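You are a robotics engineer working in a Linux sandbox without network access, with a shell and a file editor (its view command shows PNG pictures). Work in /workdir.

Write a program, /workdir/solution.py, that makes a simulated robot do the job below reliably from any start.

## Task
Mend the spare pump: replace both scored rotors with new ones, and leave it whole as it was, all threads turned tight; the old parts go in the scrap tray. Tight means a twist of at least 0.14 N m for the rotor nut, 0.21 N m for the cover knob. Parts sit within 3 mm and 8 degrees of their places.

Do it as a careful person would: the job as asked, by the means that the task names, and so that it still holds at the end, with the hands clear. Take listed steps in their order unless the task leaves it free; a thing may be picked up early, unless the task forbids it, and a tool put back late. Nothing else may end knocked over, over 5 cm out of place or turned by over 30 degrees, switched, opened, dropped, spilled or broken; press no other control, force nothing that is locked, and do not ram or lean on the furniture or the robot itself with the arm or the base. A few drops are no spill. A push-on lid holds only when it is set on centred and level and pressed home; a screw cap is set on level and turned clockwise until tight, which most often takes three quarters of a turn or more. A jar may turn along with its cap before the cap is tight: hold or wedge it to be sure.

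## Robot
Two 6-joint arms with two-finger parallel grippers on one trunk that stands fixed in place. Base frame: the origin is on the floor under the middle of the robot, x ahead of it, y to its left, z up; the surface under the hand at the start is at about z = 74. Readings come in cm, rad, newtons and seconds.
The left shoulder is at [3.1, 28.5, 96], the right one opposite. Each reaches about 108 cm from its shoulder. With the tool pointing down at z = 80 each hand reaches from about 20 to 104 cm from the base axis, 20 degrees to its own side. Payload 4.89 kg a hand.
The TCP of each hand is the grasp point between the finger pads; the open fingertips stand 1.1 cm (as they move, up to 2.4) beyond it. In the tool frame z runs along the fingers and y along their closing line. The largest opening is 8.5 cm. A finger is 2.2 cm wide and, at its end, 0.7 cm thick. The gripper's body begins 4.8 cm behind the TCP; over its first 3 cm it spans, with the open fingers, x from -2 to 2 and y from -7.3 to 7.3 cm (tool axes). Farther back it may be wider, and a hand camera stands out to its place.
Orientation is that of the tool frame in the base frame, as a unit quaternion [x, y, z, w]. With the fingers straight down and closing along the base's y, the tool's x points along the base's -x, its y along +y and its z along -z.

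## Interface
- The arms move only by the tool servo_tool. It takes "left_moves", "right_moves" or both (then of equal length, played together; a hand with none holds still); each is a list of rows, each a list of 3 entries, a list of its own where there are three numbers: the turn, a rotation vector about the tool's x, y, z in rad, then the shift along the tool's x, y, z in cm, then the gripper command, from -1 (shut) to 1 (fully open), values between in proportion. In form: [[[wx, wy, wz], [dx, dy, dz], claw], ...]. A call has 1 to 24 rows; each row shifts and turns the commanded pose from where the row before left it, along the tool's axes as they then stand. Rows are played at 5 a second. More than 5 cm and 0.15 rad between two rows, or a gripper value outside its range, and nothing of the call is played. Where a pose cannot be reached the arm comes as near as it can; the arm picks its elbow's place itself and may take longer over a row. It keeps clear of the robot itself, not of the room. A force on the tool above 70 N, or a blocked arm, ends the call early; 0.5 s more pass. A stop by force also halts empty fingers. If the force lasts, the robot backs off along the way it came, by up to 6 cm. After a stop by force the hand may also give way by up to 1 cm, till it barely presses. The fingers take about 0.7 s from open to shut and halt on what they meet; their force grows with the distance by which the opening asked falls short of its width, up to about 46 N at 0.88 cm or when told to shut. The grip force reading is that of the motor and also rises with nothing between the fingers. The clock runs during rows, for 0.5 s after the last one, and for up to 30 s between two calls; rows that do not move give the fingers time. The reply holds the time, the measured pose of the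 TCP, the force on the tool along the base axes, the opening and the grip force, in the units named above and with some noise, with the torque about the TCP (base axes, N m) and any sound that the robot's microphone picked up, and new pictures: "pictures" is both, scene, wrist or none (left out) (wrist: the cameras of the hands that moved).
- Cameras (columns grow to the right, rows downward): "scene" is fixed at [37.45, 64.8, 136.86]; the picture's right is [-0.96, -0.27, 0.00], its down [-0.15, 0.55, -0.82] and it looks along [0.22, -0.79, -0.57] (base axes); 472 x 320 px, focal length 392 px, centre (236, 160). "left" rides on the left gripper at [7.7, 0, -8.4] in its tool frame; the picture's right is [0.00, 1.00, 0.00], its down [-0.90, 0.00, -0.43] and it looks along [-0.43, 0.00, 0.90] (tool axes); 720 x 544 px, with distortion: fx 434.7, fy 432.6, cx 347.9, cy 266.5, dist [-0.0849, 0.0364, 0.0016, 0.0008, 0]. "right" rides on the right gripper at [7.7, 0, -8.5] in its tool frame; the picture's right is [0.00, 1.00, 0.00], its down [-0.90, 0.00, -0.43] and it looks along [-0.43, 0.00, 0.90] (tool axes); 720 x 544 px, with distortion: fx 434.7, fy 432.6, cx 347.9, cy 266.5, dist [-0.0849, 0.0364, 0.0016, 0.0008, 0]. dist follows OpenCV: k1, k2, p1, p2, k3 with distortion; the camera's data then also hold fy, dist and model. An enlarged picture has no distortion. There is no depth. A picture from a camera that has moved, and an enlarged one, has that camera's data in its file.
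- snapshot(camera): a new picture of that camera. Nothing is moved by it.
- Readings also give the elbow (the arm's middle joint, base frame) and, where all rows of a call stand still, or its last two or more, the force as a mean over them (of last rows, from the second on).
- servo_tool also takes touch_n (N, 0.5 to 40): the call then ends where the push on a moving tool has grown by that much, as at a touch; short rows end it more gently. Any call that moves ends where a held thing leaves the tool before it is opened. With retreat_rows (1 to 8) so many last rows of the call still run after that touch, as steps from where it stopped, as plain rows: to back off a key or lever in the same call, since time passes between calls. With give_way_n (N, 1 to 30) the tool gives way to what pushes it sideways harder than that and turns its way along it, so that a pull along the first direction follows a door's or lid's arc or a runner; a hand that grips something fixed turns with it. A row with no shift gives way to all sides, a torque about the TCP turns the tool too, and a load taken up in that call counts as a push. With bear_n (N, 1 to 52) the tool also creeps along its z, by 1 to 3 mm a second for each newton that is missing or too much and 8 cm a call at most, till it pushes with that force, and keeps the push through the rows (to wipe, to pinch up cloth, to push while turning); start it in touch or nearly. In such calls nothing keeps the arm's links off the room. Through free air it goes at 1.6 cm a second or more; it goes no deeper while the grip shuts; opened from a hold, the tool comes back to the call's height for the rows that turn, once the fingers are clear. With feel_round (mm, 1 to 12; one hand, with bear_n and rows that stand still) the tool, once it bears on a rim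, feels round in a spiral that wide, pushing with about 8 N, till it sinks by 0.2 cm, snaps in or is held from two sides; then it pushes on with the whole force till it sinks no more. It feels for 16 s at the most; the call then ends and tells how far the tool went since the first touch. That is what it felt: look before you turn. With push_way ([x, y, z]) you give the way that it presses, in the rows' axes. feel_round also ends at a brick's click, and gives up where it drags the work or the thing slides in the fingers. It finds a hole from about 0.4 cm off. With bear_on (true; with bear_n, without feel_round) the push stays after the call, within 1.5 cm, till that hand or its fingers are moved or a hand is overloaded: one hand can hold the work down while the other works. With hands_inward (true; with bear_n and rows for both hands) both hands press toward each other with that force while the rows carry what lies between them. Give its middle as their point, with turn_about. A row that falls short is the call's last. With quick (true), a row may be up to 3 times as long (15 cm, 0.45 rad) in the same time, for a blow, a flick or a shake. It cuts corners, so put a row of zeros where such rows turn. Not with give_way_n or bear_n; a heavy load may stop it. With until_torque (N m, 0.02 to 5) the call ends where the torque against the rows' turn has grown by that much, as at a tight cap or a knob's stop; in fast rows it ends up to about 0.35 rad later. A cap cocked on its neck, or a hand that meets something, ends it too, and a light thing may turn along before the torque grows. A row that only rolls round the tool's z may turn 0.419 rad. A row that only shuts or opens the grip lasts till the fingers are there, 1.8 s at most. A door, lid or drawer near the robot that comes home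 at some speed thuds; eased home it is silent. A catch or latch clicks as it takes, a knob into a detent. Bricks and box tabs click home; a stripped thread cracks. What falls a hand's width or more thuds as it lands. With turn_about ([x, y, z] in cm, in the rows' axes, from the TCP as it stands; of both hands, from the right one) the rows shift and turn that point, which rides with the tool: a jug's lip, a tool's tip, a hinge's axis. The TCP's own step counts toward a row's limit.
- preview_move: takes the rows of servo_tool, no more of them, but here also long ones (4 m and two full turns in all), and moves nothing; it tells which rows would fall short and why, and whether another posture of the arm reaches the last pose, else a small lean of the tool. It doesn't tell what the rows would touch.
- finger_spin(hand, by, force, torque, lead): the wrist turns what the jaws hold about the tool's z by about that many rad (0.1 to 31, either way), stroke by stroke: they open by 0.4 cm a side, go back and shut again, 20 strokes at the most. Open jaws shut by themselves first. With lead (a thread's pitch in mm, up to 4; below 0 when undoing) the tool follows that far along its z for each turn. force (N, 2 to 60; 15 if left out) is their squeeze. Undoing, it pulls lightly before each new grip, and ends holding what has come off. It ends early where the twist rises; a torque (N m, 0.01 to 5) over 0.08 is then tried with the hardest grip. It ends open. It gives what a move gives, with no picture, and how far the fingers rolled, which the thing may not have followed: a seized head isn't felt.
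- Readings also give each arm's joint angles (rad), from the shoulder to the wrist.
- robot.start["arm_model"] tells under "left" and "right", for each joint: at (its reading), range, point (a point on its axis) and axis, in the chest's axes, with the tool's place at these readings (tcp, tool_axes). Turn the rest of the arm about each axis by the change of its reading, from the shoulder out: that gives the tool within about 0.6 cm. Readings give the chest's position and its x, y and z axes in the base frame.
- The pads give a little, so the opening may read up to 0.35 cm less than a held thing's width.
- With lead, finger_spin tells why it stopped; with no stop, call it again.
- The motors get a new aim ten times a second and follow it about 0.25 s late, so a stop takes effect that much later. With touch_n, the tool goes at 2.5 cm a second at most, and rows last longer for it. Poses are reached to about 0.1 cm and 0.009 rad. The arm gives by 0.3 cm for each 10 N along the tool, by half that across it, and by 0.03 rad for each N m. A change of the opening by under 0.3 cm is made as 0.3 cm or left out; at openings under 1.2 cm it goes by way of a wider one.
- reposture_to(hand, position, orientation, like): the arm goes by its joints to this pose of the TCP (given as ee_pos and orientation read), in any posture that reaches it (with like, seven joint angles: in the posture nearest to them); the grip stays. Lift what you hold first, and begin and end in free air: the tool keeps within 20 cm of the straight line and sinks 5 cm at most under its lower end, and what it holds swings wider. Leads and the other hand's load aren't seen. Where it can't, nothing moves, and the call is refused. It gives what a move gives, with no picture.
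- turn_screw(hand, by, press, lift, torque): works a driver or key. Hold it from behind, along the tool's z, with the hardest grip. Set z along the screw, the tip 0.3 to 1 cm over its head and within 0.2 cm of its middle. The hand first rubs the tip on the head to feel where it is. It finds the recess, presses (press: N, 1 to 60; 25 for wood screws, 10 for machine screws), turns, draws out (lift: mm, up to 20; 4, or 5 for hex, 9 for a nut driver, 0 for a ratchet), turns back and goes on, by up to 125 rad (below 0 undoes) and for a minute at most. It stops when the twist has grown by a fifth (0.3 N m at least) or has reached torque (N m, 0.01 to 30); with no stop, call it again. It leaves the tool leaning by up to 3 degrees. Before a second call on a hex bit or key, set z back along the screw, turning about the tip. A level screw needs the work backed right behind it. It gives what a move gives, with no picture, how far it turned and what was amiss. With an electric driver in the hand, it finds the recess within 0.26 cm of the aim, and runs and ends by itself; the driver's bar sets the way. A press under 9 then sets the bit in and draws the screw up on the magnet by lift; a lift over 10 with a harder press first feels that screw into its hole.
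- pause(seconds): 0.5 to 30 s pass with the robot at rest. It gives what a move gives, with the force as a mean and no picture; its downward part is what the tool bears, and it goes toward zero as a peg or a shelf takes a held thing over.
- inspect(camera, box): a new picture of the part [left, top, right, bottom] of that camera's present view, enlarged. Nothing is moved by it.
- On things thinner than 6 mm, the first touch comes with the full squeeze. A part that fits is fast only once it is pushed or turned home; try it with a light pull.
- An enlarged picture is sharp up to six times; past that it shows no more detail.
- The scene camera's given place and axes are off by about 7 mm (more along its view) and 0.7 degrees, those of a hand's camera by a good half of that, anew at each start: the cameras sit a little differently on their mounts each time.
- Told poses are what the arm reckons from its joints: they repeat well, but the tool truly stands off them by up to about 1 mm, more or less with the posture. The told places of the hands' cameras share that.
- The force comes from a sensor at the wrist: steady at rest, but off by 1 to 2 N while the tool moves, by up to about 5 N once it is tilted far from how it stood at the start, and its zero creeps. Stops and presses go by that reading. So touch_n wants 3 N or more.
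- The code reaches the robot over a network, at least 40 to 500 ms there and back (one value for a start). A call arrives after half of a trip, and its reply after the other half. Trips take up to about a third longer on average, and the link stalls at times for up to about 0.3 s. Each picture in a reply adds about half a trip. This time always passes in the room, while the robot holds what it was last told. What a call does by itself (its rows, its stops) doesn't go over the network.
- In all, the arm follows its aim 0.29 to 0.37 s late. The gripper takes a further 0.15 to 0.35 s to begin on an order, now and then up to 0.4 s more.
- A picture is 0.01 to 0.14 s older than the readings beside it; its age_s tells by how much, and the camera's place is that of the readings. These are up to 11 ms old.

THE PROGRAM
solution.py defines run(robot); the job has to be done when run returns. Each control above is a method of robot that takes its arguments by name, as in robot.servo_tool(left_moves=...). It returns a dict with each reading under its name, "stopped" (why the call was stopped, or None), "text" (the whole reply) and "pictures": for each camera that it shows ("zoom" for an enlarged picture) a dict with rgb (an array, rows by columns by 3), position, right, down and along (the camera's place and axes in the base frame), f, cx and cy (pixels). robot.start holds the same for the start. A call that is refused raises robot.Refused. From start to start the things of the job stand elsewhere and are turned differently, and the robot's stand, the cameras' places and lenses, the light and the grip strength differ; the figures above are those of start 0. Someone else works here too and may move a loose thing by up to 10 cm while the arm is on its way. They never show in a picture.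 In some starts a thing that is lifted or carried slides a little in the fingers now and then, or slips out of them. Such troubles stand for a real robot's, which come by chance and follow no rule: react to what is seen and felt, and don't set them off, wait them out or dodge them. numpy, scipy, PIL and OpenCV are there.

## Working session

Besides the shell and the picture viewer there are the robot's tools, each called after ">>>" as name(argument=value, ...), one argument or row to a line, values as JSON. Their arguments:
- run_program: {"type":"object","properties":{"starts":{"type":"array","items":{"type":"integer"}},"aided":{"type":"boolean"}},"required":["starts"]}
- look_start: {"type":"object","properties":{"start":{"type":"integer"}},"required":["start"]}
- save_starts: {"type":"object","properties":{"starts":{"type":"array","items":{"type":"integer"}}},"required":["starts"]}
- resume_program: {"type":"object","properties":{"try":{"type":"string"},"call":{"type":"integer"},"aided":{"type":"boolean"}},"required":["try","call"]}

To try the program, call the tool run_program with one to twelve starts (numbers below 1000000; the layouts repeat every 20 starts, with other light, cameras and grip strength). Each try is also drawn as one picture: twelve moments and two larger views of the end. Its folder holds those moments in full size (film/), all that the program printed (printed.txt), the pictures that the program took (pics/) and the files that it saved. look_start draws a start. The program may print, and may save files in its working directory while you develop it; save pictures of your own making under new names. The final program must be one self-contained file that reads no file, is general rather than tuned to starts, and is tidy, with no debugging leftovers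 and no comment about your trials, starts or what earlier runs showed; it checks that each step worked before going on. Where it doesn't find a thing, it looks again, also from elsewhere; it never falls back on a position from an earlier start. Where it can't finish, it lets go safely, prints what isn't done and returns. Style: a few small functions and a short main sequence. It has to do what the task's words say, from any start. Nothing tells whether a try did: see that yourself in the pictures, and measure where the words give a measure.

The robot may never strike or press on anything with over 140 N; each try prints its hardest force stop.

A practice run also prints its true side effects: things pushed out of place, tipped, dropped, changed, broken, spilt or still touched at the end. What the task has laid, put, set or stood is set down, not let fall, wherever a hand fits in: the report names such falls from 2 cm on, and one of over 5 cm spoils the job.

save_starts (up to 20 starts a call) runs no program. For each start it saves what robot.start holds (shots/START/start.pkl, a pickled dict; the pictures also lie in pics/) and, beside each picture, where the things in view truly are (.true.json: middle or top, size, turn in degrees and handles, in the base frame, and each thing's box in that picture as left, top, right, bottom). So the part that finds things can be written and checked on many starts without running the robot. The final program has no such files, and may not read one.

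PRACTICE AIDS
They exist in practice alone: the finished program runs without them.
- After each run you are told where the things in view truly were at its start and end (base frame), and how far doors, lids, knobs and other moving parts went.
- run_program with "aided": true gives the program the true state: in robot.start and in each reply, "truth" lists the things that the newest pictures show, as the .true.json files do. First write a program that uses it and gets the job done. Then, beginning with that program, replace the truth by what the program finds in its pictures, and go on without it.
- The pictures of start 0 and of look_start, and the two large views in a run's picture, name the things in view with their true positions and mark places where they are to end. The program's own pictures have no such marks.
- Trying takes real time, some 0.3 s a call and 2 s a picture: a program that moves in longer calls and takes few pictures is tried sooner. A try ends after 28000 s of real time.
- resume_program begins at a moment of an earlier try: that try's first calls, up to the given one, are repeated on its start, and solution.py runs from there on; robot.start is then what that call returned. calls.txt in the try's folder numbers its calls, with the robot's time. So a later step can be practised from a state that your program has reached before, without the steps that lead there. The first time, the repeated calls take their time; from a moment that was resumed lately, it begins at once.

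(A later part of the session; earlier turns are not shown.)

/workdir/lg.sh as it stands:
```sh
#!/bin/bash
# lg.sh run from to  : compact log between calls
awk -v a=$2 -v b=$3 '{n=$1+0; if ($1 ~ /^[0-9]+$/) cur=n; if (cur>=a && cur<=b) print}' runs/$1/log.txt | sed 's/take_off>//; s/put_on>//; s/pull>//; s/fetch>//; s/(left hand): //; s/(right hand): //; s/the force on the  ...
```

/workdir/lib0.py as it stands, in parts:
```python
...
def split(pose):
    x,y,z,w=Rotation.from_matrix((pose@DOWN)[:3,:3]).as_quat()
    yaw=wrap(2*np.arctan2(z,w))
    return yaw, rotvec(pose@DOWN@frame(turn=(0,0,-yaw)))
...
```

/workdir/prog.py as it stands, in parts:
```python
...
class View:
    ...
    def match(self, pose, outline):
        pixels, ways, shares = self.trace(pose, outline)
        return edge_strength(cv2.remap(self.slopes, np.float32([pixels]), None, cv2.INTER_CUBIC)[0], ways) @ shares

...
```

```bash
cd /workdir && grep -m1 "out of reach" runs/021_start12/log.txt | cut -c100-400; grep -nE "DROP|=====|found" runs/021_start12/log.txt | head -14 | cut -c1-130; ./lg.sh 021_start12 124 140 130 | grep -v "^ fit1.* 0\.[0-4]"
```

```text
 Tz0.02 g3.66 w-0.19   ['right hand out of reach, approached as far as the arm can: row 10 (row 10: joint 3 at its end (1 is at the shoulder); short by 0.5 cm and 0.052 rad)']
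1:===== get_bearings  after call 0
130:===== take_off 8 cover knob after call 43
171:      found cover knob [59.66  9.52 74.07] y-3.1 t0.0 | d[0.06 0.02 0.12] dy0 T0
172:===== take_off 9 cover knob after call 82
207:DROP
215:      found cover knob [ 59.4  -18.57  74.04] y-0.6 t0.0 | d[0.   0.03 0.09] dy0 T0
216:===== take_off 7 cover after call 122
225:DROP
248:      found cover [ 60.81 -12.18  77.54] y-99.1 t154.7 | d[-1.01  0.12 -1.  ] dy-0 T26
249:===== take_off 5 rotor nut after call 140
275:DROP
296:      found rotor nut [70.21 -4.69 82.75] y30.3 t87.4 | d[ 0.04  0.08 -0.02] dy0 T90
310:      found rotor nut [70.17 -4.79 82.87] y34.0 t90.0 | d[ 0.01 -0.02  0.07] dy0 T90
324:      found rotor nut [70.14 -4.75 82.82] y33.8 t90.1 | d[-0.02  0.01  0.02] dy0 T90
124 290.2 r grip>lower>go x2 [71.47 -4.45 90.15] y90.2 t0.1 e[-0. 0.06 -0. ] F[-0.4 -0.2 0.5] Tz-0.02 g5.29 w-1.23 
125 293.2 r pick>grip>lower x11 [71.47 -4.5 85.13] y90.2 t0.1 e[ 0. 0.01 -0.03] F[ 0.7 -0.6 1.1] Tz0.0 g5.29 w-1.23 {'touch_n': 8}
126 295.1 r pick>grip>jaws x1 [71.46 -4.5 85.14] y90.1 t0.0 e[-0.01 0.01 -0.02] F[0.6 0.2 0.6] Tz0.0 g3.81 w-1.23 
127 296.8 r set_down>carry>go x5 [71.48 -4.52 89. ] y90.1 t0.1 e[ 0.01 -0.01 -0. ] F[-0.3 0. -5.4] Tz-0.02 g3.81 w-1.23 
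128 298.4 r park>set_down>carry x4 [63.66 -9.79 88.96] y85.4 t0.1 e[-0.06 0.01 -0.04] F[ 0. -0.2 -4.7] Tz-0.03 g3.81 w-1.18 
129 299.7 r set_down>carry>go x3 [63.71 -9.79 87.02] y85.4 t0.1 e[-0.01 0.01 0.02] F[-0.4 0.1 -4.3] Tz-0.01 g3.81 w-1.18 
130 300.8 r park>set_down>carry x2 [ 59.85 -12.47 86.94] y82.5 t0.1 e[ 0.02 -0.02 -0.06] F[ 0.6 0. -4.8] Tz-0.01 g3.81 w-1.16 
DROP
132 305.0 r set_down>carry>go x7 [ 59.81 -12.49 84. ] y82.5 t0.1 e[-0.02 -0.04 0. ] F[ 0.2 -0.4 1. ] Tz-0.01 g0.0 w-1.16 
## [132 305s] Mishap: the cover slipped out of the fingers.
133 306.5 r draw_back>let_go>jaws x1 [ 59.81 -12.49 84. ] y82.5 t0.1 e[-0.02 -0.04 0. ] F[ 0.2 -0.3 0.8] Tz-0.01 g1.48 w-1.16 
134 308.4 r draw_back>let_go>go x6 [ 59.83 -12.46 93.51] y82.5 t0.1 e[-0. -0.01 -0.03] F[0.5 0. 0.3] Tz-0.01 g1.48 w-1.16 
135 311.8 r look>fly>go x8 [ 59.82 -12.45 93.55] y-0.3 t0.1 e[0.02 0.05 0.01] F[ 0.5 -0.6 0.1] Tz-0.03 g8.51 w0.29 
136 311.8 snapshot {'camera': 'right'} find>look
137 314.8 r look>fly>go x8 [ 59.82 -12.45 93.55] y-91.7 t0.2 e[0.02 0.04 0. ] F[0.4 0.3 0.7] Tz-0.03 g8.51 w1.88 
138 314.8 snapshot {'camera': 'right'} find>look
139 318.2 r look>fly>go x12 [ 59.81 -12.44 93.55] y91.6 t0.1 e[0. 0.05 0. ] F[ 0.1 -0.1 0.4] Tz-0.04 g8.51 w-1.32 
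140 318.2 snapshot {'camera': 'right'} find>look
 fit3 cover 0.42 c[0.83 0.21] [ 60.86 -12.25 76.61] y81.3 t12.2 | d[-0.04 -0.15 0.86] dy0 T26
 fit3 cover 0.41 c[0.85 0.22] [ 60.84 -12.13 76.23] y80.2 t11.8 | d[-0.08 -0.04 0.47] dy-1 T26
 fit3 cover 0.42 c[0.84 0.21] [ 60.86 -12.25 76.54] y81.6 t12.7 | d[-0.03 -0.15 0.78] dy1 T26
 fit3 cover 0.42 c[0.84 0.21] [ 60.86 -12.21 76.57] y81.6 t13.0 | d[-0.03 -0.14 0.8 ] dy1 T26
 fit3 cover 0.40 c[0.85 0.21] [ 60.8 -12.15 76.02] y80.9 t10.3 | d[-0.16 -0.07 0.27] dy-0 T26
 fit3 cover 0.31 c[0.56 0.61] [65.06 -9.37 77.08] y134.7 t101.7 | d[ 2.43 3.07 -0.42] dy54 T26
 fit3 cover 0.65 c[0.93 0.17] [ 60.81 -12.18 76.31] y-99.1 t154.7 | d[-1.01 0.12 -2.22] dy-0 T26
 found cover [ 60.81 -12.18 77.54] y-99.1 t154.7 | d[-1.01 0.12 -1. ] dy-0 T26
===== take_off 5 rotor nut after call 140
```

```bash
cd /workdir && cat > t36.py <<'E'
import re,glob,numpy as np
seen=set()
for f in sorted(glob.glob('runs/0[12][1789]_*/log.txt')):
    if '011_' in f: continue
    fits=[]
    for l in open(f):
        if 'snapshot' in l: fits=[]; n=l.split()[0]
        m=re.match(r' +fit(\d) (\D+) (0\.\d+) c\[([^\]]*)\] (.*?) \|',l)
        if m: fits.append(m.groups())
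        m=re.match(r' +found (\D+) (\[.*?\]) (y\S+) (t\S+) \| d\[(.*?)\] dy\S+ T(\d+)',l)
        if m and fits:
            c=[x for x in fits if x[4].endswith(m.group(3)+' '+m.group(4))] or [max(fits,key=lambda x:x[2])]
            c=max(c,key=lambda x:x[2]); d=np.linalg.norm(np.array(m.group(5).split(),float)); key=(f,m.group(1),round(d),m.group(6))
            if (c[0]=='3' or d>0.35 or abs(float(m.group(4)[1:])-int(m.group(6)))>2) and key not in seen and 'tray' not in l:
                seen.add(key); print(f[5:8],f[14:-8],n,c[0],m.group(1)[-5:],c[2],c[3],'z',m.group(2).split()[-1][:-1] or m.group(2).split()[-2],m.group(4),'T'+m.group(6),f'{d:.1f}','BAD' if d>0.5 else '')
E
python t36.py
```

```text
017 13 270 3 rotor 0.68 0.84 0.31 z 74.42 t0.0 T0 0.1 
017 13 453 3  knob 0.67 0.47 0.   z 74.79 t77.2 T78 0.0 
017 2 209 1 r nut 0.64 0.83 0.02 z 82.99 t0.0 T0 0.7 BAD
017 5 260 3 rotor 0.62 0.81 0.05 z 79.36 t0.0 T0 0.1 
017 8 271 3 rotor 0.69 0.84 0.31 z 74.47 t0.0 T0 0.1 
019 116 6 3  knob 0.76 0.84 0.   z 78.61 t179.5 T180 0.2 
019 116 26 3  knob 0.66 0.93 0.03 z 75.49 t89.2 T90 0.2 
021 0 217 3 r nut 0.69 0.72 0.01 z 81.8 t0.0 T0 0.1 
021 0 538 3 cover 0.43 0.73 0.51 z 78.37 t64.5 T61 13.5 BAD
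021 1 124 3  knob 0.59 0.94 0.06 z 74.78 t77.4 T77 0.1 
021 1 297 3 rotor 0.57 0.95 0.65 z 75.38 t58.3 T0 30.5 BAD
021 1 308 3 rotor 0.52 0.78 0.54 z 75.65 t75.0 T0 33.2 BAD
021 1 319 3 rotor 0.51 0.84 0.58 z 75.54 t73.0 T0 38.9 BAD
021 1 330 3 rotor 0.49 0.91 0.56 z 75.57 t76.4 T0 40.5 BAD
021 1 352 3 rotor 0.50 0.9  0.54 z 75.57 t75.8 T0 40.5 BAD
021 10 136 3 cover 0.69 0.97 0.11 z 74.31 t0.0 T4 0.1 
021 10 198 1 r nut 0.79 0.6 0.  z 73.92 t0.0 T0 1.7 BAD
021 10 232 1 r nut 0.83 0.43 0.   z 73.92 t0.0 T0 20.4 BAD
021 10 254 1 rotor 0.69 0.81 0.   z 73.92 t0.0 T0 13.1 BAD
021 10 272 1 rotor 0.63 0.78 0.01 z 74.32 t0.0 T0 24.1 BAD
021 10 314 3 rotor 0.54 0.95 0.83 z 79.23 t0.0 T0 15.4 BAD
021 10 342 1 rotor 0.61 0.75 0.04 z 73.92 t0.0 T0 1.8 BAD
021 10 363 3 rotor 0.49 0.96 0.79 z 75.5 t80.0 T0 17.2 BAD
021 10 375 3 rotor 0.48 0.95 0.79 z 75.94 t99.7 T0 18.4 BAD
021 10 410 3 rotor 0.49 0.94 0.77 z 75.94 t99.9 T0 18.6 BAD
021 12 140 3 cover 0.65 0.93 0.17 z 77.54 t154.7 T26 1.4 BAD
021 12 175 3 r nut 0.62 0.91 0.15 z 82.75 t87.4 T90 0.1 
021 14 268 3 rotor 0.54 0.69 0.   z 75.66 t87.7 T90 0.2 
021 14 336 3 rotor 0.44 0.67 0.56 z 81.61 t100.2 T0 5.6 BAD
021 14 350 3 rotor 0.63 0.75 0.01 z 74.36 t0.0 T0 0.4 
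021 15 121 3  knob 0.70 0.8  0.08 z 74.75 t79.0 T78 0.2 
021 15 167 1 r nut 0.64 0.88 0.06 z 82.86 t0.0 T0 0.8 BAD
021 15 531 3  knob 0.68 0.94 0.17 z 78.46 t179.8 T180 0.0 
021 15 551 3  knob 0.63 0.97 0.05 z 75.39 t89.8 T90 0.1 
021 16 140 3 cover 0.72 0.93 0.12 z 74.31 t0.0 T3 0.1 
021 16 274 3 rotor 0.62 0.81 0.04 z 79.26 t0.0 T0 0.0 
021 18 225 3 r nut 0.59 0.56 0.08 z 81.51 t94.7 T90 1.1 BAD
021 18 236 3 r nut 0.65 0.7  0.02 z 80.48 t92.9 T90 0.1 
021 19 257 3 rotor 0.54 0.68 0.   z 75.44 t88.0 T0 9.7 BAD
021 19 281 3 rotor 0.58 0.82 0.2  z 75.49 t89.0 T0 7.7 BAD
021 19 310 1 rotor 0.72 0.85 0.01 z 73.97 t0.0 T0 2.2 BAD
021 19 325 3 rotor 0.61 0.7 0.  z 75.57 t88.1 T0 7.6 BAD
021 19 459 1 r nut 0.80 0.57 0.   z 73.89 t0.0 T180 0.1 
021 19 570 3  knob 0.67 0.97 0.19 z 74.75 t77.8 T78 0.1 
021 19 635 3  knob 0.70 0.71 0.01 z 78.4 t179.8 T180 0.1 
021 19 655 3  knob 0.66 0.85 0.01 z 74.67 t77.3 T77 0.1 
021 19 715 3  knob 0.64 0.83 0.08 z 74.94 t82.9 T83 0.1 
021 3 135 3 cover 0.59 0.89 0.38 z 81.68 t0.0 T0 0.2 
021 3 152 3 cover 0.57 0.94 0.03 z 76.91 t180.0 T180 0.1 
021 3 278 3 rotor 0.56 0.73 0.   z 75.66 t89.9 T90 0.2 
021 3 361 3 rotor 0.67 0.78 0.01 z 75.75 t89.8 T90 0.3 
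021 3 406 3 rotor 0.56 0.88 0.55 z 81.93 t0.0 T0 0.1 
021 3 545 3 cover 0.56 0.93 0.05 z 76.35 t0.0 T180 2.3 BAD
021 9 258 3 rotor 0.62 0.8  0.15 z 75.97 t89.4 T90 0.1 
021 9 511 3  knob 0.69 0.94 0.28 z 74.74 t77.5 T77 0.0 
021 9 532 3  knob 0.59 0.93 0.06 z 78.49 t179.0 T43 8.8 BAD
021 9 552 3  knob 0.62 0.95 0.05 z 75.38 t89.6 T90 0.1 
```

```bash
cd /workdir && wc -l prog.py && sed -n 1,330p prog.py
```

```text
949 prog.py
"""Mends the spare pump: opens it, swaps both rotors and closes it again.

Lengths are in cm. A pose is a 4 x 4 matrix. A part's own frame lies in the middle of its foot, with y the line
along which the jaws best close on it; the pump's lies on the table under its middle, with x toward the left stud.
"""
from dataclasses import dataclass
from itertools import combinations, groupby, product

import cv2
import numpy as np
from numpy.linalg import inv, norm
from scipy.optimize import least_squares, minimize
from scipy.spatial.transform import Rotation

TABLE = 74.0                 # the table's height, until a hand has measured it
CRUISE = 19.5                # height of the TCP over the table at which an empty hand clears everything
STUD, SHAFT = 6.8, 2.25      # distances from the pump's middle
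STROKE = 5.8                 # the turn that a wrist makes in one go
PLAY = 1.5                   # how much wider than a part the jaws open
LEANS = -0.96, 0.62          # how far a hand can lean close to the table
LIKELY, SURE = 0.42, 0.55    # matches of a part's outline with pictures
LEVEL, FREE = np.eye(6)[[0, 1, 5]], np.eye(6)
AROUND = np.arange(24) * np.pi / 12


class Mishap(Exception):
    """Something went wrong that another go may mend."""


# ---------------------------------------------------------------- poses and shapes

def frame(at=(0, 0, 0), turn=(0, 0, 0)):
    pose = np.eye(4)
    pose[:3, :3], pose[:3, 3] = Rotation.from_rotvec(turn).as_matrix(), at
    return pose


def tool(at, yaw=0.0, lean=0.0):
    """Fingers down. At yaw 0 they close along y and the camera is on the robot's side; lean lowers it."""
    return frame(at, (0, 0, yaw)) @ frame(turn=(0, np.pi - lean, 0))


def carried(pose, points):
    return np.asarray(points) @ pose[:3, :3].T + pose[:3, 3]


def turned(pose, turn, about=(0, 0, 0)):
    pivot = carried(pose, about)
    return frame(pivot, turn) @ frame(-pivot) @ pose


def raised(pose, by):
    return frame((0, 0, by)) @ pose


def rotvec(pose):
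    return Rotation.from_matrix(pose[:3, :3]).as_rotvec()


def yaw_of(pose):
    return np.arctan2(-pose[0, 1], pose[1, 1])


def tilt_of(pose):
    return np.arccos(np.clip(pose[2, 2], -1, 1))


def apart(a, b):
    return norm(a[:2, 3] - b[:2, 3])


def wrap(angle, period=2 * np.pi):
    return (angle + period / 2) % period - period / 2


def unit(vectors):
    return vectors / (norm(vectors, axis=-1, keepdims=True) + 1e-9)


def straight(start, goal, step):
    shift, turn = goal[:3, 3] - start[:3, 3], rotvec(goal @ inv(start))
    count = int(max(norm(shift) / step, norm(turn) / 0.14)) + 2
    return [frame(t * shift) @ turned(start, t * turn) for t in np.linspace(0, 1, count)]


def oblong(x, y, corner):
    return [(i * (x - corner), j * (y - corner), corner) for i in (-1, 1) for j in (-1, 1)]


def silhouette(size, pixels):
    return cv2.fillConvexPoly(np.zeros(size, np.uint8), cv2.convexHull(np.int32(np.round(pixels))), 1)


class Prism:
    """The hull of some circles (x, y, radius), from one height to another: solid, or a hole."""

    def __init__(self, circles, low, high, solid=True):
        angles = np.radians(np.arange(0, 360, 10))
        points = np.vstack([np.c_[x + r * np.cos(angles), y + r * np.sin(angles)] for x, y, r in circles])
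        corners = cv2.convexHull(points.astype(np.float32))[:, 0]
        sides = np.roll(corners, -1, 0) - corners
        ends = np.r_[0, np.cumsum(norm(sides, axis=1))]
        spots = np.arange(0.05, ends[-1], max(0.15, ends[-1] / 120))
        side = np.searchsorted(ends, spots) - 1
        self.step, self.along = spots[1] - spots[0], unit(sides)[side]
        self.rim = corners[side] + self.along * (spots - ends[side])[:, None]
        outward = unit(sides) @ [[0, -1], [1, 0]]
        self.normals = np.r_[np.insert(outward, 2, 0, 1), [[0, 0, 1], [0, 0, -1]]]
        self.bounds = np.r_[(outward * corners).sum(1), high, -low] - 0.02
        self.points = np.vstack([np.insert(self.rim, 2, z, 1) for z in (low, high)])
        self.low, self.high, self.solid = low, high, solid

    def edges(self, eye):
        """Points on both rims and on the flanks' outline, with the way that the edge runs at each."""
        sight = self.rim - eye[:2]
        facing = sight[:, 0] * self.along[:, 1] > sight[:, 1] * self.along[:, 0]
        flanks = [(x, y, z) for x, y in self.rim[(facing != np.roll(facing, 1)) & self.solid]
                  for z in np.arange(self.low + 0.1, self.high, self.step)]
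        ways = np.r_[np.insert(np.r_[self.along, self.along], 2, 0, 1), np.tile([0, 0, 1], (len(flanks), 1))]
        return np.r_[self.points, np.reshape(flanks, (-1, 3))], ways * self.step

    def hides(self, points, eye):
        rate = (eye - points) @ self.normals.T + 1e-9
        crossing = (self.bounds - points @ self.normals.T) / rate
        return np.where(rate < 0, crossing, 0).max(1) < np.where(rate > 0, crossing, 1).min(1)


@dataclass(eq=False)
class Kind:
    name: str
    colour: str
    shape: list
    tilts: tuple = (0,)      # in which it can lie on a table
    width: float = 0         # where it is gripped,
    ledge: float = 0         # and the height under which the fingertips must not go
    pitch: float = 0         # of its thread; the parts that have one are round
    tight: float = 0         # N m
    bare: tuple = ()         # pieces of its shape that have another colour

    def __post_init__(self):
        self.points = np.vstack([prism.points for prism in self.shape])
        self.top = self.points[:, 2].max()
        self.middle = np.array([0, 0, self.top / 2])
        self.size = norm(self.points - self.middle, axis=1).max()
        self.reach = 1 + 0.4 * self.size
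        self.rests = [frame(turn=(0, 0, yaw)) @ frame(turn=(0, tilt, 0)) for tilt in self.tilts for yaw in
                      np.radians(np.arange(0, 360 if 0 < tilt < np.pi else 1 if self.pitch else 180, 7.5))]

    def outline(self, eye):
        points, ways = map(np.vstack, zip(*(prism.edges(eye) for prism in self.shape)))
        seen = ~np.any([prism.hides(points, eye) for prism in self.shape if prism.solid], 0)
        return points[seen], ways[seen]

    def bottom(self, pose):
        return carried(pose, self.points)[:, 2].min()

    def resting(self, at, turn):
        """The pose with this turn in which the part's middle is over a point and its lowest spot level with it."""
        pose = turn @ frame(-self.middle)
        return raised(frame(at) @ pose, -self.bottom(pose))


PLATE = [(x, 0, 4.3) for x in (SHAFT, -SHAFT)] + [(x, 0, 1.1) for x in (STUD, -STUD)]
LOBES = [Prism([(0, 1.57, 1.55)], 0, 2.4), Prism([(0, -1.57, 1.55)], 0, 2.4), Prism([(0, 0, 1.25)], 0, 2.4),
         Prism([(0, 0, 1.25)], 2.4, 3.6), Prism(oblong(0.45, 0.6, 0.01), 0, 3.6, False)]
OLD = Kind("scored rotor", "brown", LOBES, (0, np.pi / 2, np.pi), 2.5, 2.4)
NEW = Kind("new rotor", "steel", LOBES, (0, np.pi / 2, np.pi), 2.5, 2.4)
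STEM = Prism([(0, 0, 0.8)], 0, 3)
KNOB = Kind("cover knob", "black", [Prism([(0, 0, 1.44)], 3, 4.5), STEM, Prism([(0, 0, 0.44)], 0, 4.5, False)],
            (0, 1.36, np.pi), 2.9, 2.9, 0.125, 0.21, (STEM,))
NUT = Kind("rotor nut", "brass", [Prism([(0, 0, 1.09)], 0, 1.3), Prism([(0, 0, 0.44)], 0, 1.3, False)],
           (0, np.pi / 2), 2.2, 0.05, 0.1, 0.14)
COVER = Kind("cover", "steel", [Prism(PLATE, 0, 0.5), Prism(oblong(4.05, 1.9, 0.5), 0.5, 2.95)]
             + [Prism([(x, 0, 0.53)], 0, 0.5, False) for x in (STUD, -STUD)], (0,), 3.8, 0.8)
TRAY = Kind("scrap tray", "red", [Prism(oblong(7.5, 8.5, 1), 0, 3), Prism(oblong(6.9, 7.9, 0.6), 0.4, 3, False)])
PUMP = Kind("pump", "steel", [Prism(oblong(9, 5.5, 0.1), 0, 0.4), Prism(oblong(7, 4.5, 0.1), 0, 4.3),
                              Prism(PLATE, 4.3, 7.8), Prism(oblong(1.3, 6.7, 0.1), 5.3, 7.8)]
            + [Prism([(x, 0, 3.2)], 5.3, 7.8, False) for x in (SHAFT, -SHAFT)]
            + [Prism([(x, 0, 0.4)], 5.3, 10) for x in (STUD, SHAFT, -SHAFT, -STUD)])


@dataclass(eq=False)
class Part:
    kind: Kind
    seat: np.ndarray = None  # its place, in the pump's frame
    pose: np.ndarray = None  # where it was last seen or put
    seated: bool = False     # known to be in its place


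class Relief:
    """The height of whatever stands at each spot of the table."""
    CELL = 0.2
    SPOTS = np.dstack(np.meshgrid(np.arange(30, 111, CELL), np.arange(-55, 55, CELL)))

    def __init__(self, ground, parts=()):
        self.heights, self.widened = np.float32(ground + 0 * self.SPOTS[..., 0]), {}
        for part in parts:
            for prism in (prism for prism in part.kind.shape if prism.solid or prism.low):
                points = carried(part.pose, prism.points)
                inside = silhouette(self.heights.shape, self.cells(points)) > 0
                self.heights[inside] = self.heights[inside].clip(points[:, 2].max()) if prism.solid else points[0, 2]
        self.points = np.dstack([self.SPOTS, self.heights])

    def cells(self, points):
        return np.int32((points[:, :2] - self.SPOTS[0, 0]) / self.CELL + 0.5).clip(0, np.r_[self.heights.T.shape] - 1)

    def depth(self, points, margin):
        """How far the deepest of some points lies under the top of what is within a margin round it."""
        if margin not in self.widened:
            disc = cv2.getStructuringElement(cv2.MORPH_ELLIPSE, (2 * round(margin / self.CELL) + 1,) * 2)
            self.widened[margin] = cv2.dilate(self.heights, disc)
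        return (self.widened[margin].T[*self.cells(points).T] - points[:, 2]).max()


# ---------------------------------------------------------------- seeing

def edge_strength(slopes, way):
    """From 0 to 1: how plainly an edge runs this way."""
    x, y = way[..., 0], way[..., 1]
    across = slopes[..., 0] * y * y - 2 * slopes[..., 1] * x * y + slopes[..., 2] * x * x
    lengthwise = slopes[..., 0] + slopes[..., 2] - across
    excess = (np.sqrt(across.clip(0)) - np.sqrt(lengthwise.clip(0))).clip(0)
    return excess / (excess + 0.03)


class View:
    """A hand camera's picture: its colours, its edges and where it was taken from."""

    def __init__(self, picture, pose):
        self.lens = np.array([[picture["f"], 0, picture["cx"]], [0, picture["fy"], picture["cy"]], [0, 0, 1]])
        self.pose, self.grained = pose, {}
        rgb = cv2.undistort(np.float32(picture["rgb"]), self.lens, np.array(picture["dist"]))
        dy, dx = np.gradient(cv2.GaussianBlur(np.log(rgb + 30), None, 1.0), axis=(0, 1))
        self.slopes = np.dstack([(dx * dx).mean(2), (dx * dy).mean(2), (dy * dy).mean(2)])
        r, g, b = np.log(cv2.GaussianBlur(rgb, None, 1.5) + 10).transpose(2, 0, 1)
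        rosy, yellow, light = (tone - np.median(tone[b - r > 0.3]) for tone in (r - g, g - b, (r + g + b) / 3))
        blue, warm = rosy + yellow < 0.3, rosy + yellow > 0.8
        self.colours = dict(table=blue, black=~warm & (light < np.where(blue, -0.7, -0.1)),
                            steel=~blue & ~warm & (light > -0.1), red=rosy > 0.8,
                            brass=(rosy < 0.8) & (yellow > 0.85), brown=warm & (rosy < 0.8) & (yellow < 0.85))

    def project(self, points):
        rays = carried(inv(self.pose), points) @ self.lens.T
        return rays[..., :2] / rays[..., 2:].clip(0.1)

    def shows(self, colour, points):
        return cv2.remap(np.uint8(self.colours[colour]), np.float32(self.project(points)), None, cv2.INTER_NEAREST) > 0

    def shares(self, kind, pose):
        """How much of a part's colour there is within its outline, and how much round it."""
        mask = np.uint8(self.colours[kind.colour])
        pieces = {one: silhouette(mask.shape, self.project(carried(pose, one.points))) for one in kind.shape}
        whole = np.max(list(pieces.values()), 0)
        inside, around = whole - sum(pieces[one] for one in kind.bare), cv2.dilate(whole, np.ones((21, 21))) - whole
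        return cv2.mean(mask, inside)[0], cv2.mean(mask, around)[0]

    def edge_maps(self, grain):
        """Coarse maps of the edges, one for each of twelve ways."""
        if grain not in self.grained:
            maps = (edge_strength(self.slopes, np.float32([np.cos(a), np.sin(a)])) for a in AROUND[:12])
            maps = (cv2.dilate(one, np.ones((grain, grain)))[::grain, ::grain] for one in maps)
            self.grained[grain] = np.uint8([255 * cv2.GaussianBlur(one, None, 1.2) for one in maps])
        return self.grained[grain]

    def outline(self, kind, pose):
        return kind.outline(carried(inv(pose), self.pose[:3, 3]))

    def trace(self, pose, outline):
        """The pixels of an outline, the way that it runs at each, and their shares of its length."""
        pixels = self.project(carried(pose, outline[0]))
        ways = self.project(carried(pose, outline[0] + outline[1])) - pixels
        return pixels, unit(ways), norm(ways, axis=1) / (norm(ways, axis=1).sum() + 1e-9)

    def match(self, pose, outline):
        pixels, ways, shares = self.trace(pose, outline)
        return edge_strength(cv2.remap(self.slopes, np.float32([pixels]), None, cv2.INTER_CUBIC)[0], ways) @ shares

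    def votes(self, kind, guesses, shifts, slack):
        """For each guess, a rough match after each of the shifts."""
        middle = carried(guesses[0], kind.middle)
        grain = max(1, int(slack / 1.5 * self.lens[0, 0] / norm(middle - self.pose[:3, 3])))
        steps = np.int32(np.round((self.project(middle + shifts) - self.project(middle)) / grain)).clip(-60, 60)
        n = np.abs(steps).max()
        maps = np.pad(self.edge_maps(grain), ((0, 0), (2 * n, 2 * n), (2 * n, 2 * n)))
        for pose in guesses:
            pixels, ways, shares = self.trace(pose, self.outline(kind, pose))
            bins = np.int32(np.round(np.arctan2(ways[:, 1], ways[:, 0]) * 12 / np.pi)) % 12
            corners = np.int32(np.round(pixels / grain + n)).clip(0, np.r_[maps.shape[:0:-1]] - 2 * n - 1)
            windows = np.lib.stride_tricks.sliding_window_view(maps, (2 * n + 1,) * 2, (1, 2))
            yield np.tensordot(np.float32(shares), windows[bins, corners[:, 1], corners[:, 0]], 1).T[*(steps + n).T]


def slide(views, kind, guesses, reach, slack, axes):
    """Shifts each guess, by up to reach, to where its outline fits the pictures best; the best come first."""
    span = np.linspace(-reach, reach, 2 * int(1.5 * reach / slack) + 1)
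    shifts = np.stack(np.meshgrid(span, span, span[::2] if axes is FREE else 0), -1).reshape(-1, 3)
    tallies = map(sum, zip(*(view.votes(kind, guesses, shifts, slack) for view in views)))
    found = [(votes.max(), frame(shifts[votes.argmax()]) @ pose) for votes, pose in zip(tallies, guesses)]
    return [pose for _, pose in sorted(found, key=lambda one: -one[0])]


def refine(views, kind, pose, axes):
    """The best match near a pose, and its pose."""
    outlines = [view.outline(kind, pose) for view in views]

    def moved(amounts):
        shift, turn = np.split(amounts @ axes, 2)
        return frame(shift) @ turned(pose, turn / kind.size, kind.middle)

    def mismatch(amounts):
        pose = moved(amounts)
        return 0.01 * amounts @ amounts - np.mean([view.match(pose, one) for view, one in zip(views, outlines)])

    first = 0.06 * np.eye(len(axes) + 1, len(axes), -1)
    best = minimize(mismatch, first[0], method="Nelder-Mead", options=dict(initial_simplex=first, xatol=0.002))
    return -best.fun, moved(best.x)


def fit(views, kind, guesses, reach, axes=LEVEL):
    """The match and pose of a part that lies about as one of the guesses has it."""
    nudges = np.unique(np.array(list(product((-1, 0, 1), repeat=3))) * axes.sum(0)[3:], axis=0)
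    for turn in (0.13, 0.065, 0.025) if axes is FREE else (0.06, 0.02):
        guesses = slide(views, kind, guesses, reach, turn * kind.size, axes)[:len(axes) ** 2 // 2]
        guesses = [turned(pose, 0.7 * turn * nudge, kind.middle) for pose in guesses for nudge in nudges]
        reach = 2 * turn * kind.size
    guesses = slide(views, kind, guesses, reach, 0.01 * kind.size, axes)[:3]
    return max((refine(views, kind, pose, axes) for pose in guesses), key=lambda one: one[0])


def patches(views, kind, relief):
```

```bash
cd /workdir && sed -n 330,660p prog.py
```

```text
def patches(views, kind, relief):
    """Spots of the relief over which all pictures show a patch of a part's colour and about its size."""
    mask = np.uint8(np.all([view.shows(kind.colour, relief.points + kind.middle) for view in views], 0))
    mask = cv2.morphologyEx(mask, cv2.MORPH_OPEN, np.ones((3, 3)))
    if len(views) > 1 and kind.colour == PUMP.colour:
        tile = int(1.5 * kind.reach / relief.CELL)
        mask[::tile] = mask[:, ::tile] = 0
    _, _, boxes, middles = cv2.connectedComponentsWithStats(mask)
    return [relief.points[round(row), round(column)] for (column, row), area in zip(middles, boxes[:, -1])
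            if 0.15 < area * (relief.CELL / kind.size) ** 2 < 5]


def recognise(views, kind, spots, twins):
    """The best match of a part at one of these spots, and its pose; it takes several views to see it askew."""
    rounds, axes, best = [kind.rests], LEVEL, (LIKELY, None)
    if len(views) > 1:
        tumbles = Rotation.random(300 if kind.pitch else 1500, 1).as_rotvec()
        rounds, axes = [kind.rests, [frame(turn=turn) for turn in tumbles]], FREE
    for turns, spot in product(rounds, spots):
        match, pose = fit(views, kind, [kind.resting(spot, turn) for turn in turns], kind.reach, axes)
        inside, around = np.mean([view.shares(kind, pose) for view in views], 0)
        if axes is LEVEL:
            match -= (around > 0.25) + 0.2 * (tilt_of(pose) > 0.1) * (inside < 0.65)
        if match > best[0] and inside > 0.4 and all(apart(pose, twin) > 2 for twin in twins):
            best = match, pose
        if best[0] > SURE and axes is FREE:
            break
    return best


def settled(kind, pose, table):
    """The pose as seen, but quite upright and right on the table where it is nearly so."""
    if tilt_of(pose) < 0.08:
        pose = frame(carried(pose, kind.middle), (0, 0, yaw_of(pose))) @ frame(-kind.middle)
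    height = kind.bottom(pose) - table
    return raised(pose, -height) if height < 0.22 else pose


# ---------------------------------------------------------------- moving

def fingertips(opening):
    """How far the fingers stand out beyond the TCP."""
    return 2.4 - (opening / 2 - 0.65) ** 2 / 10


def hand_points(opening):
    """Points on the outside of the fingers, the gripper, the camera and the wrist, in the tool's frame."""
    half, tip = opening / 2, fingertips(opening)
    quarter = (1.1, half + 0.7, tip), (0, half + 0.7, tip), (1.1, half, tip), (1.1, half + 1.3, -0.5), \
        (1.5, half / 2 + 3.7, -3), (2, half / 4 + 6, -5), (2, 3, -4.8), (4, 3, -10), (4.5, 2, -17), (5, 2, -24)
    points = [(i * x, j * y, z) for x, y, z in quarter for i in (-1, 1) for j in (-1, 1)]
    return np.array(points + [(x, y, z) for x, z in ((5.5, -6.5), (9.5, -7.5)) for y in (-2.2, 0, 2.2)])


class Hand:
    SCATTER = np.diag([0.05] * 3 + [0.003] * 3) ** 2   # of the measured pose round the commanded one

    def __init__(self, robot, side):
        self.robot, self.side, self.reply = robot, side, robot.start
        self.sign = 1 if side == "left" else -1
        self.shoulder = np.add(robot.start["chest position"], robot.start["arm_model"][side]["point"][0])
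        self.aim, self.opening = self.pose, 8.5        # as commanded,
        self.doubt = self.SCATTER                      # and how well that pose is known
        camera = [robot.start["pictures"][side][name] for name in ("right", "down", "along", "position")]
        self.mount = inv(self.pose) @ np.r_[np.transpose(camera), [[0, 0, 0, 1]]]   # the camera in the tool's frame
        self.pump = frame((0, 0, TABLE))               # the pump's pose as this arm reckons it
        self.part = self.hold = None                   # what it carries, and its pose in the tool's frame

    def read(self, name):
        return np.array(self.reply[f"{self.side}_{name}"])

    @property
    def pose(self):
        return frame(self.read("ee_pos"), Rotation.from_quat(self.read("orientation")).as_rotvec())

    @property
    def table(self):
        return self.pump[2, 3]

    def heading(self, pose):
        """The yaw at which the wrist is in the middle of its range, with the tool at this place."""
        x, y, _ = pose[:3, 3] - self.shoulder
        return np.arctan2(y, x) + self.sign * np.arctan2(13.5, np.hypot(x, y))

    def wrist(self, pose):
        return wrap(yaw_of(pose) - self.heading(pose))

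    def over(self, pose):
        return raised(pose, max(0, self.table + CRUISE - pose[2, 3]))

    def stretch(self, pose):
        """Above 0 where the arm can't get over a pose of the tool."""
        wrist = carried(self.over(pose), (0, 0, -24.2))
        return max(norm(wrist - self.shoulder) - 91, -self.sign * wrist[1] - 20)

    def lookout(self, point):
        """The pose straight over a point, or as near to that as the arm gets."""
        pose = tool((*point[:2], self.table))
        while self.stretch(pose) > 0:
            pose = frame(unit((self.shoulder - pose[:3, 3]) * (1, 1, 0))) @ pose
        return pose

    def load(self):
        """Points on the hand and on what it holds, in the tool's frame."""
        return np.r_[hand_points(self.read("finger_gap")), carried(self.hold, self.part.kind.points)]

    def row(self, pose):
        step = inv(self.aim) @ pose
        turn, shift = rotvec(step).round(4), step[:3, 3].round(2)
        if abs(turn[2]) > 0.149:
            turn[:2] = shift[:2] = 0
        drift = np.block([[np.eye(3), np.cross(np.eye(3), self.aim[:3, :3] @ shift).T], [np.eye(3, 6, 3)]])
        self.aim, self.doubt = self.aim @ frame(shift, turn), drift @ self.doubt @ drift.T
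        return [turn.tolist(), shift.tolist(), float(self.opening / 4.25 - 1)]

    def play(self, poses, **options):
        """Moves through the poses; tells whether it got to the last."""
        for first in range(0, len(poses), 24):
            start, rows = self.aim, [self.row(pose) for pose in poses[first:first + 24]]
            self.reply = self.robot.servo_tool(**{f"{self.side}_moves": rows}, **options)
            why = self.reply["stopped"] or ("out of reach" if "out of reach" in self.reply["text"] else "")
            if "as was asked" in why:
                way = unit(self.aim[:3, 3] - start[:3, 3])
                self.aim = frame(way * (way @ (self.pose - self.aim)[:3, 3])) @ self.aim
                self.doubt = self.doubt + self.SCATTER
            elif why or "bear_n" in options:
                self.aim, self.doubt = self.pose, 100 * self.SCATTER
            if self.part and ("left the tool" in why or self.read("finger_gap") < 1.5):
                lost, self.part = self.part, None
                lost.pose = self.pose @ self.hold
                raise Mishap(f"the {lost.kind.name} slipped out of the fingers")
            if why and not options:
                raise Mishap(f"the {self.side} arm was stopped: {why}")
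            if why:
                return False
        return True

    def line(self, start, goal, step):
        """Poses from one to another; a wide turn is made first, upright and the way round that the wrist can."""
        roll, upright = self.wrist(goal) - self.wrist(start), tool(start[:3, 3], yaw_of(start))
        if abs(roll) < 0.6:
            return straight(start, goal, step)
        rolls = [turned(upright, (0, 0, by)) for by in np.linspace(0, roll, int(abs(roll) / 0.41) + 2)]
        return straight(start, upright, step) + rolls[1:-1] + straight(rolls[-1], goal, step)

    def go(self, *goals, step=4.5):
        """Moves through free air, and corrects the aim by where the hand ends up (a Kalman step)."""
        lines = [self.line(*ends, step)[1:] for ends in zip((self.aim,) + goals, goals)]
        self.play(sum(lines, []) + [goals[-1]])
        gain = self.doubt @ inv(self.doubt + self.SCATTER)
        shift, turn = np.split(gain @ np.r_[(self.pose - self.aim)[:3, 3], rotvec(self.pose @ inv(self.aim))], 2)
        self.aim, self.doubt = frame(shift) @ turned(self.aim, turn), self.doubt - gain @ self.doubt + self.SCATTER / 99

    def fly(self, goal):
        """Goes up, then across to a pose, or to over it if it is low."""
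        self.go(self.over(self.aim), self.over(goal))

    def lower(self, goal, force, before=0.0, beyond=0.0):
        """Comes down to a pose till it touches, gently from before it to beyond it; gives the height left over it."""
        if self.aim[2, 3] > goal[2, 3] + 6:
            self.go(raised(goal, 5))
        near = raised(goal, min(before, self.aim[2, 3] - goal[2, 3]))
        self.play(straight(self.aim, near, 0.5)[1:] + straight(near, raised(goal, -beyond), 0.18)[1:], touch_n=force)
        return self.pose[2, 3] - goal[2, 3]

    def jaws(self, opening):
        self.opening = min(8.5, opening)
        self.play([self.aim], pictures="none")
        return self.read("finger_gap")

    def let_go(self):
        """Opens and draws back upward."""
        self.part = None
        self.jaws(self.read("finger_gap") + PLAY)
        self.go(raised(self.aim, 3), self.over(raised(self.aim, 3)), step=3)

    def look(self, pose=None):
        if pose is not None:
            self.opening = 8.5
            self.fly(pose)
        return View(self.robot.snapshot(camera=self.side)["pictures"][self.side], self.pose @ self.mount)


# ---------------------------------------------------------------- the bench

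class Bench:
    """Both hands and what is known of the things on the table."""

    def __init__(self, robot):
        self.hands = [Hand(robot, "left"), Hand(robot, "right")]
        self.knobs = [Part(KNOB, frame((x, 0, 8.3))) for x in (STUD, -STUD)]
        self.cover = Part(COVER, frame((0, 0, 7.8)))
        self.nuts = [Part(NUT, frame((x, 0, 8.9))) for x in (SHAFT, -SHAFT)]
        self.old = [Part(OLD, frame((x, 0, 5.3))) for x in (SHAFT, -SHAFT)]
        self.new, self.tray = [Part(NEW), Part(NEW)], Part(TRAY)
        self.parts = [self.tray] + self.new + self.old + self.nuts + [self.cover] + self.knobs
        self.clutter = 0     # the height of all else on the table, which is taken to rise steeply from its edge

    def use(self, hand):
        """Sends the other hand out of this one's way."""
        for other in self.hands:
            if other is not hand and other.sign * other.aim[1, 3] < 34:
                other.fly(tool((52, other.sign * 36, TABLE + 30)))
        return hand

    def nearest(self, *poses):
        return min(self.hands, key=lambda hand: max(hand.stretch(tool(pose[:3, 3])) for pose in poses))

    def reaching(self, pose, hand):
        """This hand, unless only the other one gets there."""
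        return self.use(hand if hand.stretch(tool(pose[:3, 3])) < 0 else self.nearest(pose))

    def others(self, but):
        return [part for part in self.parts if part is not but and part.pose is not None]

    def relief(self, hand, but=None):
        return Relief(hand.table + self.clutter, [Part(PUMP, pose=hand.pump)] + self.others(but))

    def survey(self, aside):
        return [self.use(hand).look(tool((x, hand.sign * (y + aside), TABLE + z), 0, lean)) for hand in self.hands
                for x, y, z, lean in ((55, 16, 34, -0.35), (73, 21, 34, -0.35), (74, 4, 31, 0))]

    def spot(self, hand, views, part, hints=()):
        """The match and pose of a part in some pictures, taken together; hints are poses that it may have."""
        spots = [at for at in patches(views, part.kind, self.relief(hand, part)) if at[2] < hand.table + 11]
        if hints:
            spots += [np.r_[carried(pose, part.kind.middle)[:2], part.kind.bottom(pose)] for pose in hints]
            spots += [] if part.seat is None else [(hand.pump @ part.seat)[:3, 3]]
            spots = sorted(spots, key=lambda spot: apart(frame(spot), hints[0]))[:12]
        return recognise(views, part.kind, spots, [one.pose for one in self.others(part) if one.kind is part.kind])

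    def leads(self, views, part):
        """Where each of these pictures shows something like a part; the likeliest place comes first."""
        found = sorted((self.spot(self.hands[0], [view], part) for view in views), key=lambda one: -one[0])
        return [pose for _, pose in found if pose is not None]

    def find(self, hand, part):
        """Makes sure how a part lies: by a look from above, else from three sides, else all over the table."""
        if part.seated:
            part.pose = self.use(hand).pump @ part.seat
            return
        leads, tried = [part.pose], []
        for aside in 0, 5, -4, 9, -8, 2, 7:
            leads = [lead for lead in leads if lead is not None and all(apart(lead, one) > 5 for one in tried)]
            if not leads:
                leads = self.leads(self.survey(aside), part)
                continue
            hand, tried = self.reaching(leads[0], hand), tried + leads[:1]
            views = [hand.look(hand.lookout(carried(leads[0], part.kind.middle)))]
            match, pose = self.spot(hand, views, part)
            leads.insert(1, pose)
            if match < SURE or tilt_of(pose) > 0.1:
                views += [hand.look(turned(hand.aim, (0, 0, by))) for by in (-1.6, 3.2)]
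                match, pose = self.spot(hand, views, part, [lead for lead in leads[:2] if lead is not None])
            if pose is not None:
                part.pose = settled(part.kind, pose, hand.table)
                return
        raise Mishap(f"the {part.kind.name} isn't to be seen")

    def free_spot(self, part, hands, room):
        """A clear place on the table near the pump, not behind it, which these hands can reach."""
        relief, pump = self.relief(hands[0], part), hands[0].pump[:3, 3]
        clear = cv2.distanceTransform(np.uint8(relief.heights < pump[2] + 0.2), cv2.DIST_L2, 5).ravel() * relief.CELL
        spots, wished = relief.points.reshape(-1, 3), pump + (-12, 7 * sum(hand.sign for hand in hands), 0)
        cost = (norm(spots - wished, axis=1) + 20 * (room - clear).clip(0)
                + 5 * (spots[:, 0] - pump[0]).clip(0) + 2 * (48 - spots[:, 0]).clip(0))
        return next(at for at in spots[np.argsort(cost)] if all(hand.stretch(tool(at)) < -3 for hand in hands))


def find_pump(views):
    """The pump's rough pose: where two black patches lie as far apart as the studs and look like its knobs."""
    found = []
    for view in views:
        knobs = [fit([view], KNOB, [frame(at)], 2.5) for at in patches([view], KNOB, Relief(TABLE + 8.3))]
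        for (one, a), (other, b) in combinations(sorted(knobs, key=lambda knob: knob[1][1, 3]), 2):
            if min(one, other) > LIKELY and abs(apart(a, b) - 2 * STUD) < 1:
                x, y, _ = (b - a)[:3, 3]
                found.append((one + other, frame(np.r_[(a + b)[:2, 3] / 2, TABLE], (0, 0, np.arctan2(y, x)))))
    return max(found, key=lambda one: one[0])[1] if found else None


def calibrate(hand, pump):
    """Looks at the knobs from several sides and works out how the camera sits and where the pump is."""
    seats, top = [frame((hand.sign * x, 0, 8.3)) for x in (STUD, -STUD)], (0, 0, KNOB.top)
    both = hand.look(tool(pump[:3, 3] + (-1, 0, 23)))
    shots = [(both, seat) for seat in seats]
    for yaw, lean, away in (0, 0.5, 8), (-2, 0, 11), (-2, 0, 4), (0, 0, 4), (2, 0, 4), (2, 0, 11):
        hand.go(tool(carried(pump @ seats[0], top), yaw, lean) @ frame((0, 0, -away)))
        shots.append((hand.look(), seats[0]))
    told = {view: view.pose for view, _ in shots}

    def pump_at(x):
        return frame(x[6:9], (0, 0, x[9]))

    def misses(x):
        for view, pose in told.items():
            view.pose = pose @ frame(x[:3], x[3:6])
        expected = [view.project(carried(pump_at(x) @ seat, top)) for view, seat in shots]
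        return np.r_[np.ravel(expected) - np.ravel(seen), x[:3], 50 * x[3:6]]

    x = np.r_[np.zeros(6), pump[:3, 3], yaw_of(pump)]
    for reach in 2.5, 0.5, 0.2:
        seen = [view.project(carried(fit([view], KNOB, [pump_at(x) @ seat], reach)[1], top)) for view, seat in shots]
        x = least_squares(misses, x, loss="soft_l1").x
        worst = np.abs(misses(x)[:-6]).max()
    if worst > 2.5:
        raise Mishap(f"the {hand.side} camera's views of the knobs don't agree")
    hand.mount, hand.pump = hand.mount @ frame(x[:3], x[3:6]), pump_at(x)


# ---------------------------------------------------------------- taking and putting

def grasp(part, yaw=0.0, lean=0.0):
    """The tool's pose for gripping a part as it lies, and the width that the jaws will find."""
    kind, tipped = part.kind, tilt_of(part.pose) > 0.8
    by_lobes = tipped and kind.shape is LOBES
    pose = tool(carried(part.pose, (0, 0, 1.5 if by_lobes else (kind.ledge + kind.top) / 2)), yaw, lean)
    width = np.ptp(carried(inv(pose) @ part.pose, kind.points)[:, 1]) if by_lobes else kind.width
    floor = kind.bottom(part.pose) if tipped else carried(part.pose, (0, 0, kind.ledge))[2]
    pose = pose @ frame((0, 0, 0.8))
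    pose = raised(pose, max(0, floor + 0.2 + 1.1 * abs(np.sin(lean)) - pose[2, 3]))
    return pose @ frame((0, 0, -fingertips(width))), width


def righting(kind, hold):
    """The lean that brings a held part nearest to upright, and the tilt that is left; scrap may lie anyhow."""
    lean = 0 if kind is OLD else np.arctan2(-hold[0, 2], -hold[2, 2])
    return np.clip(lean, *LEANS), abs(lean - np.clip(lean, *LEANS))


def awkwardness(hand, relief, pose, points):
```

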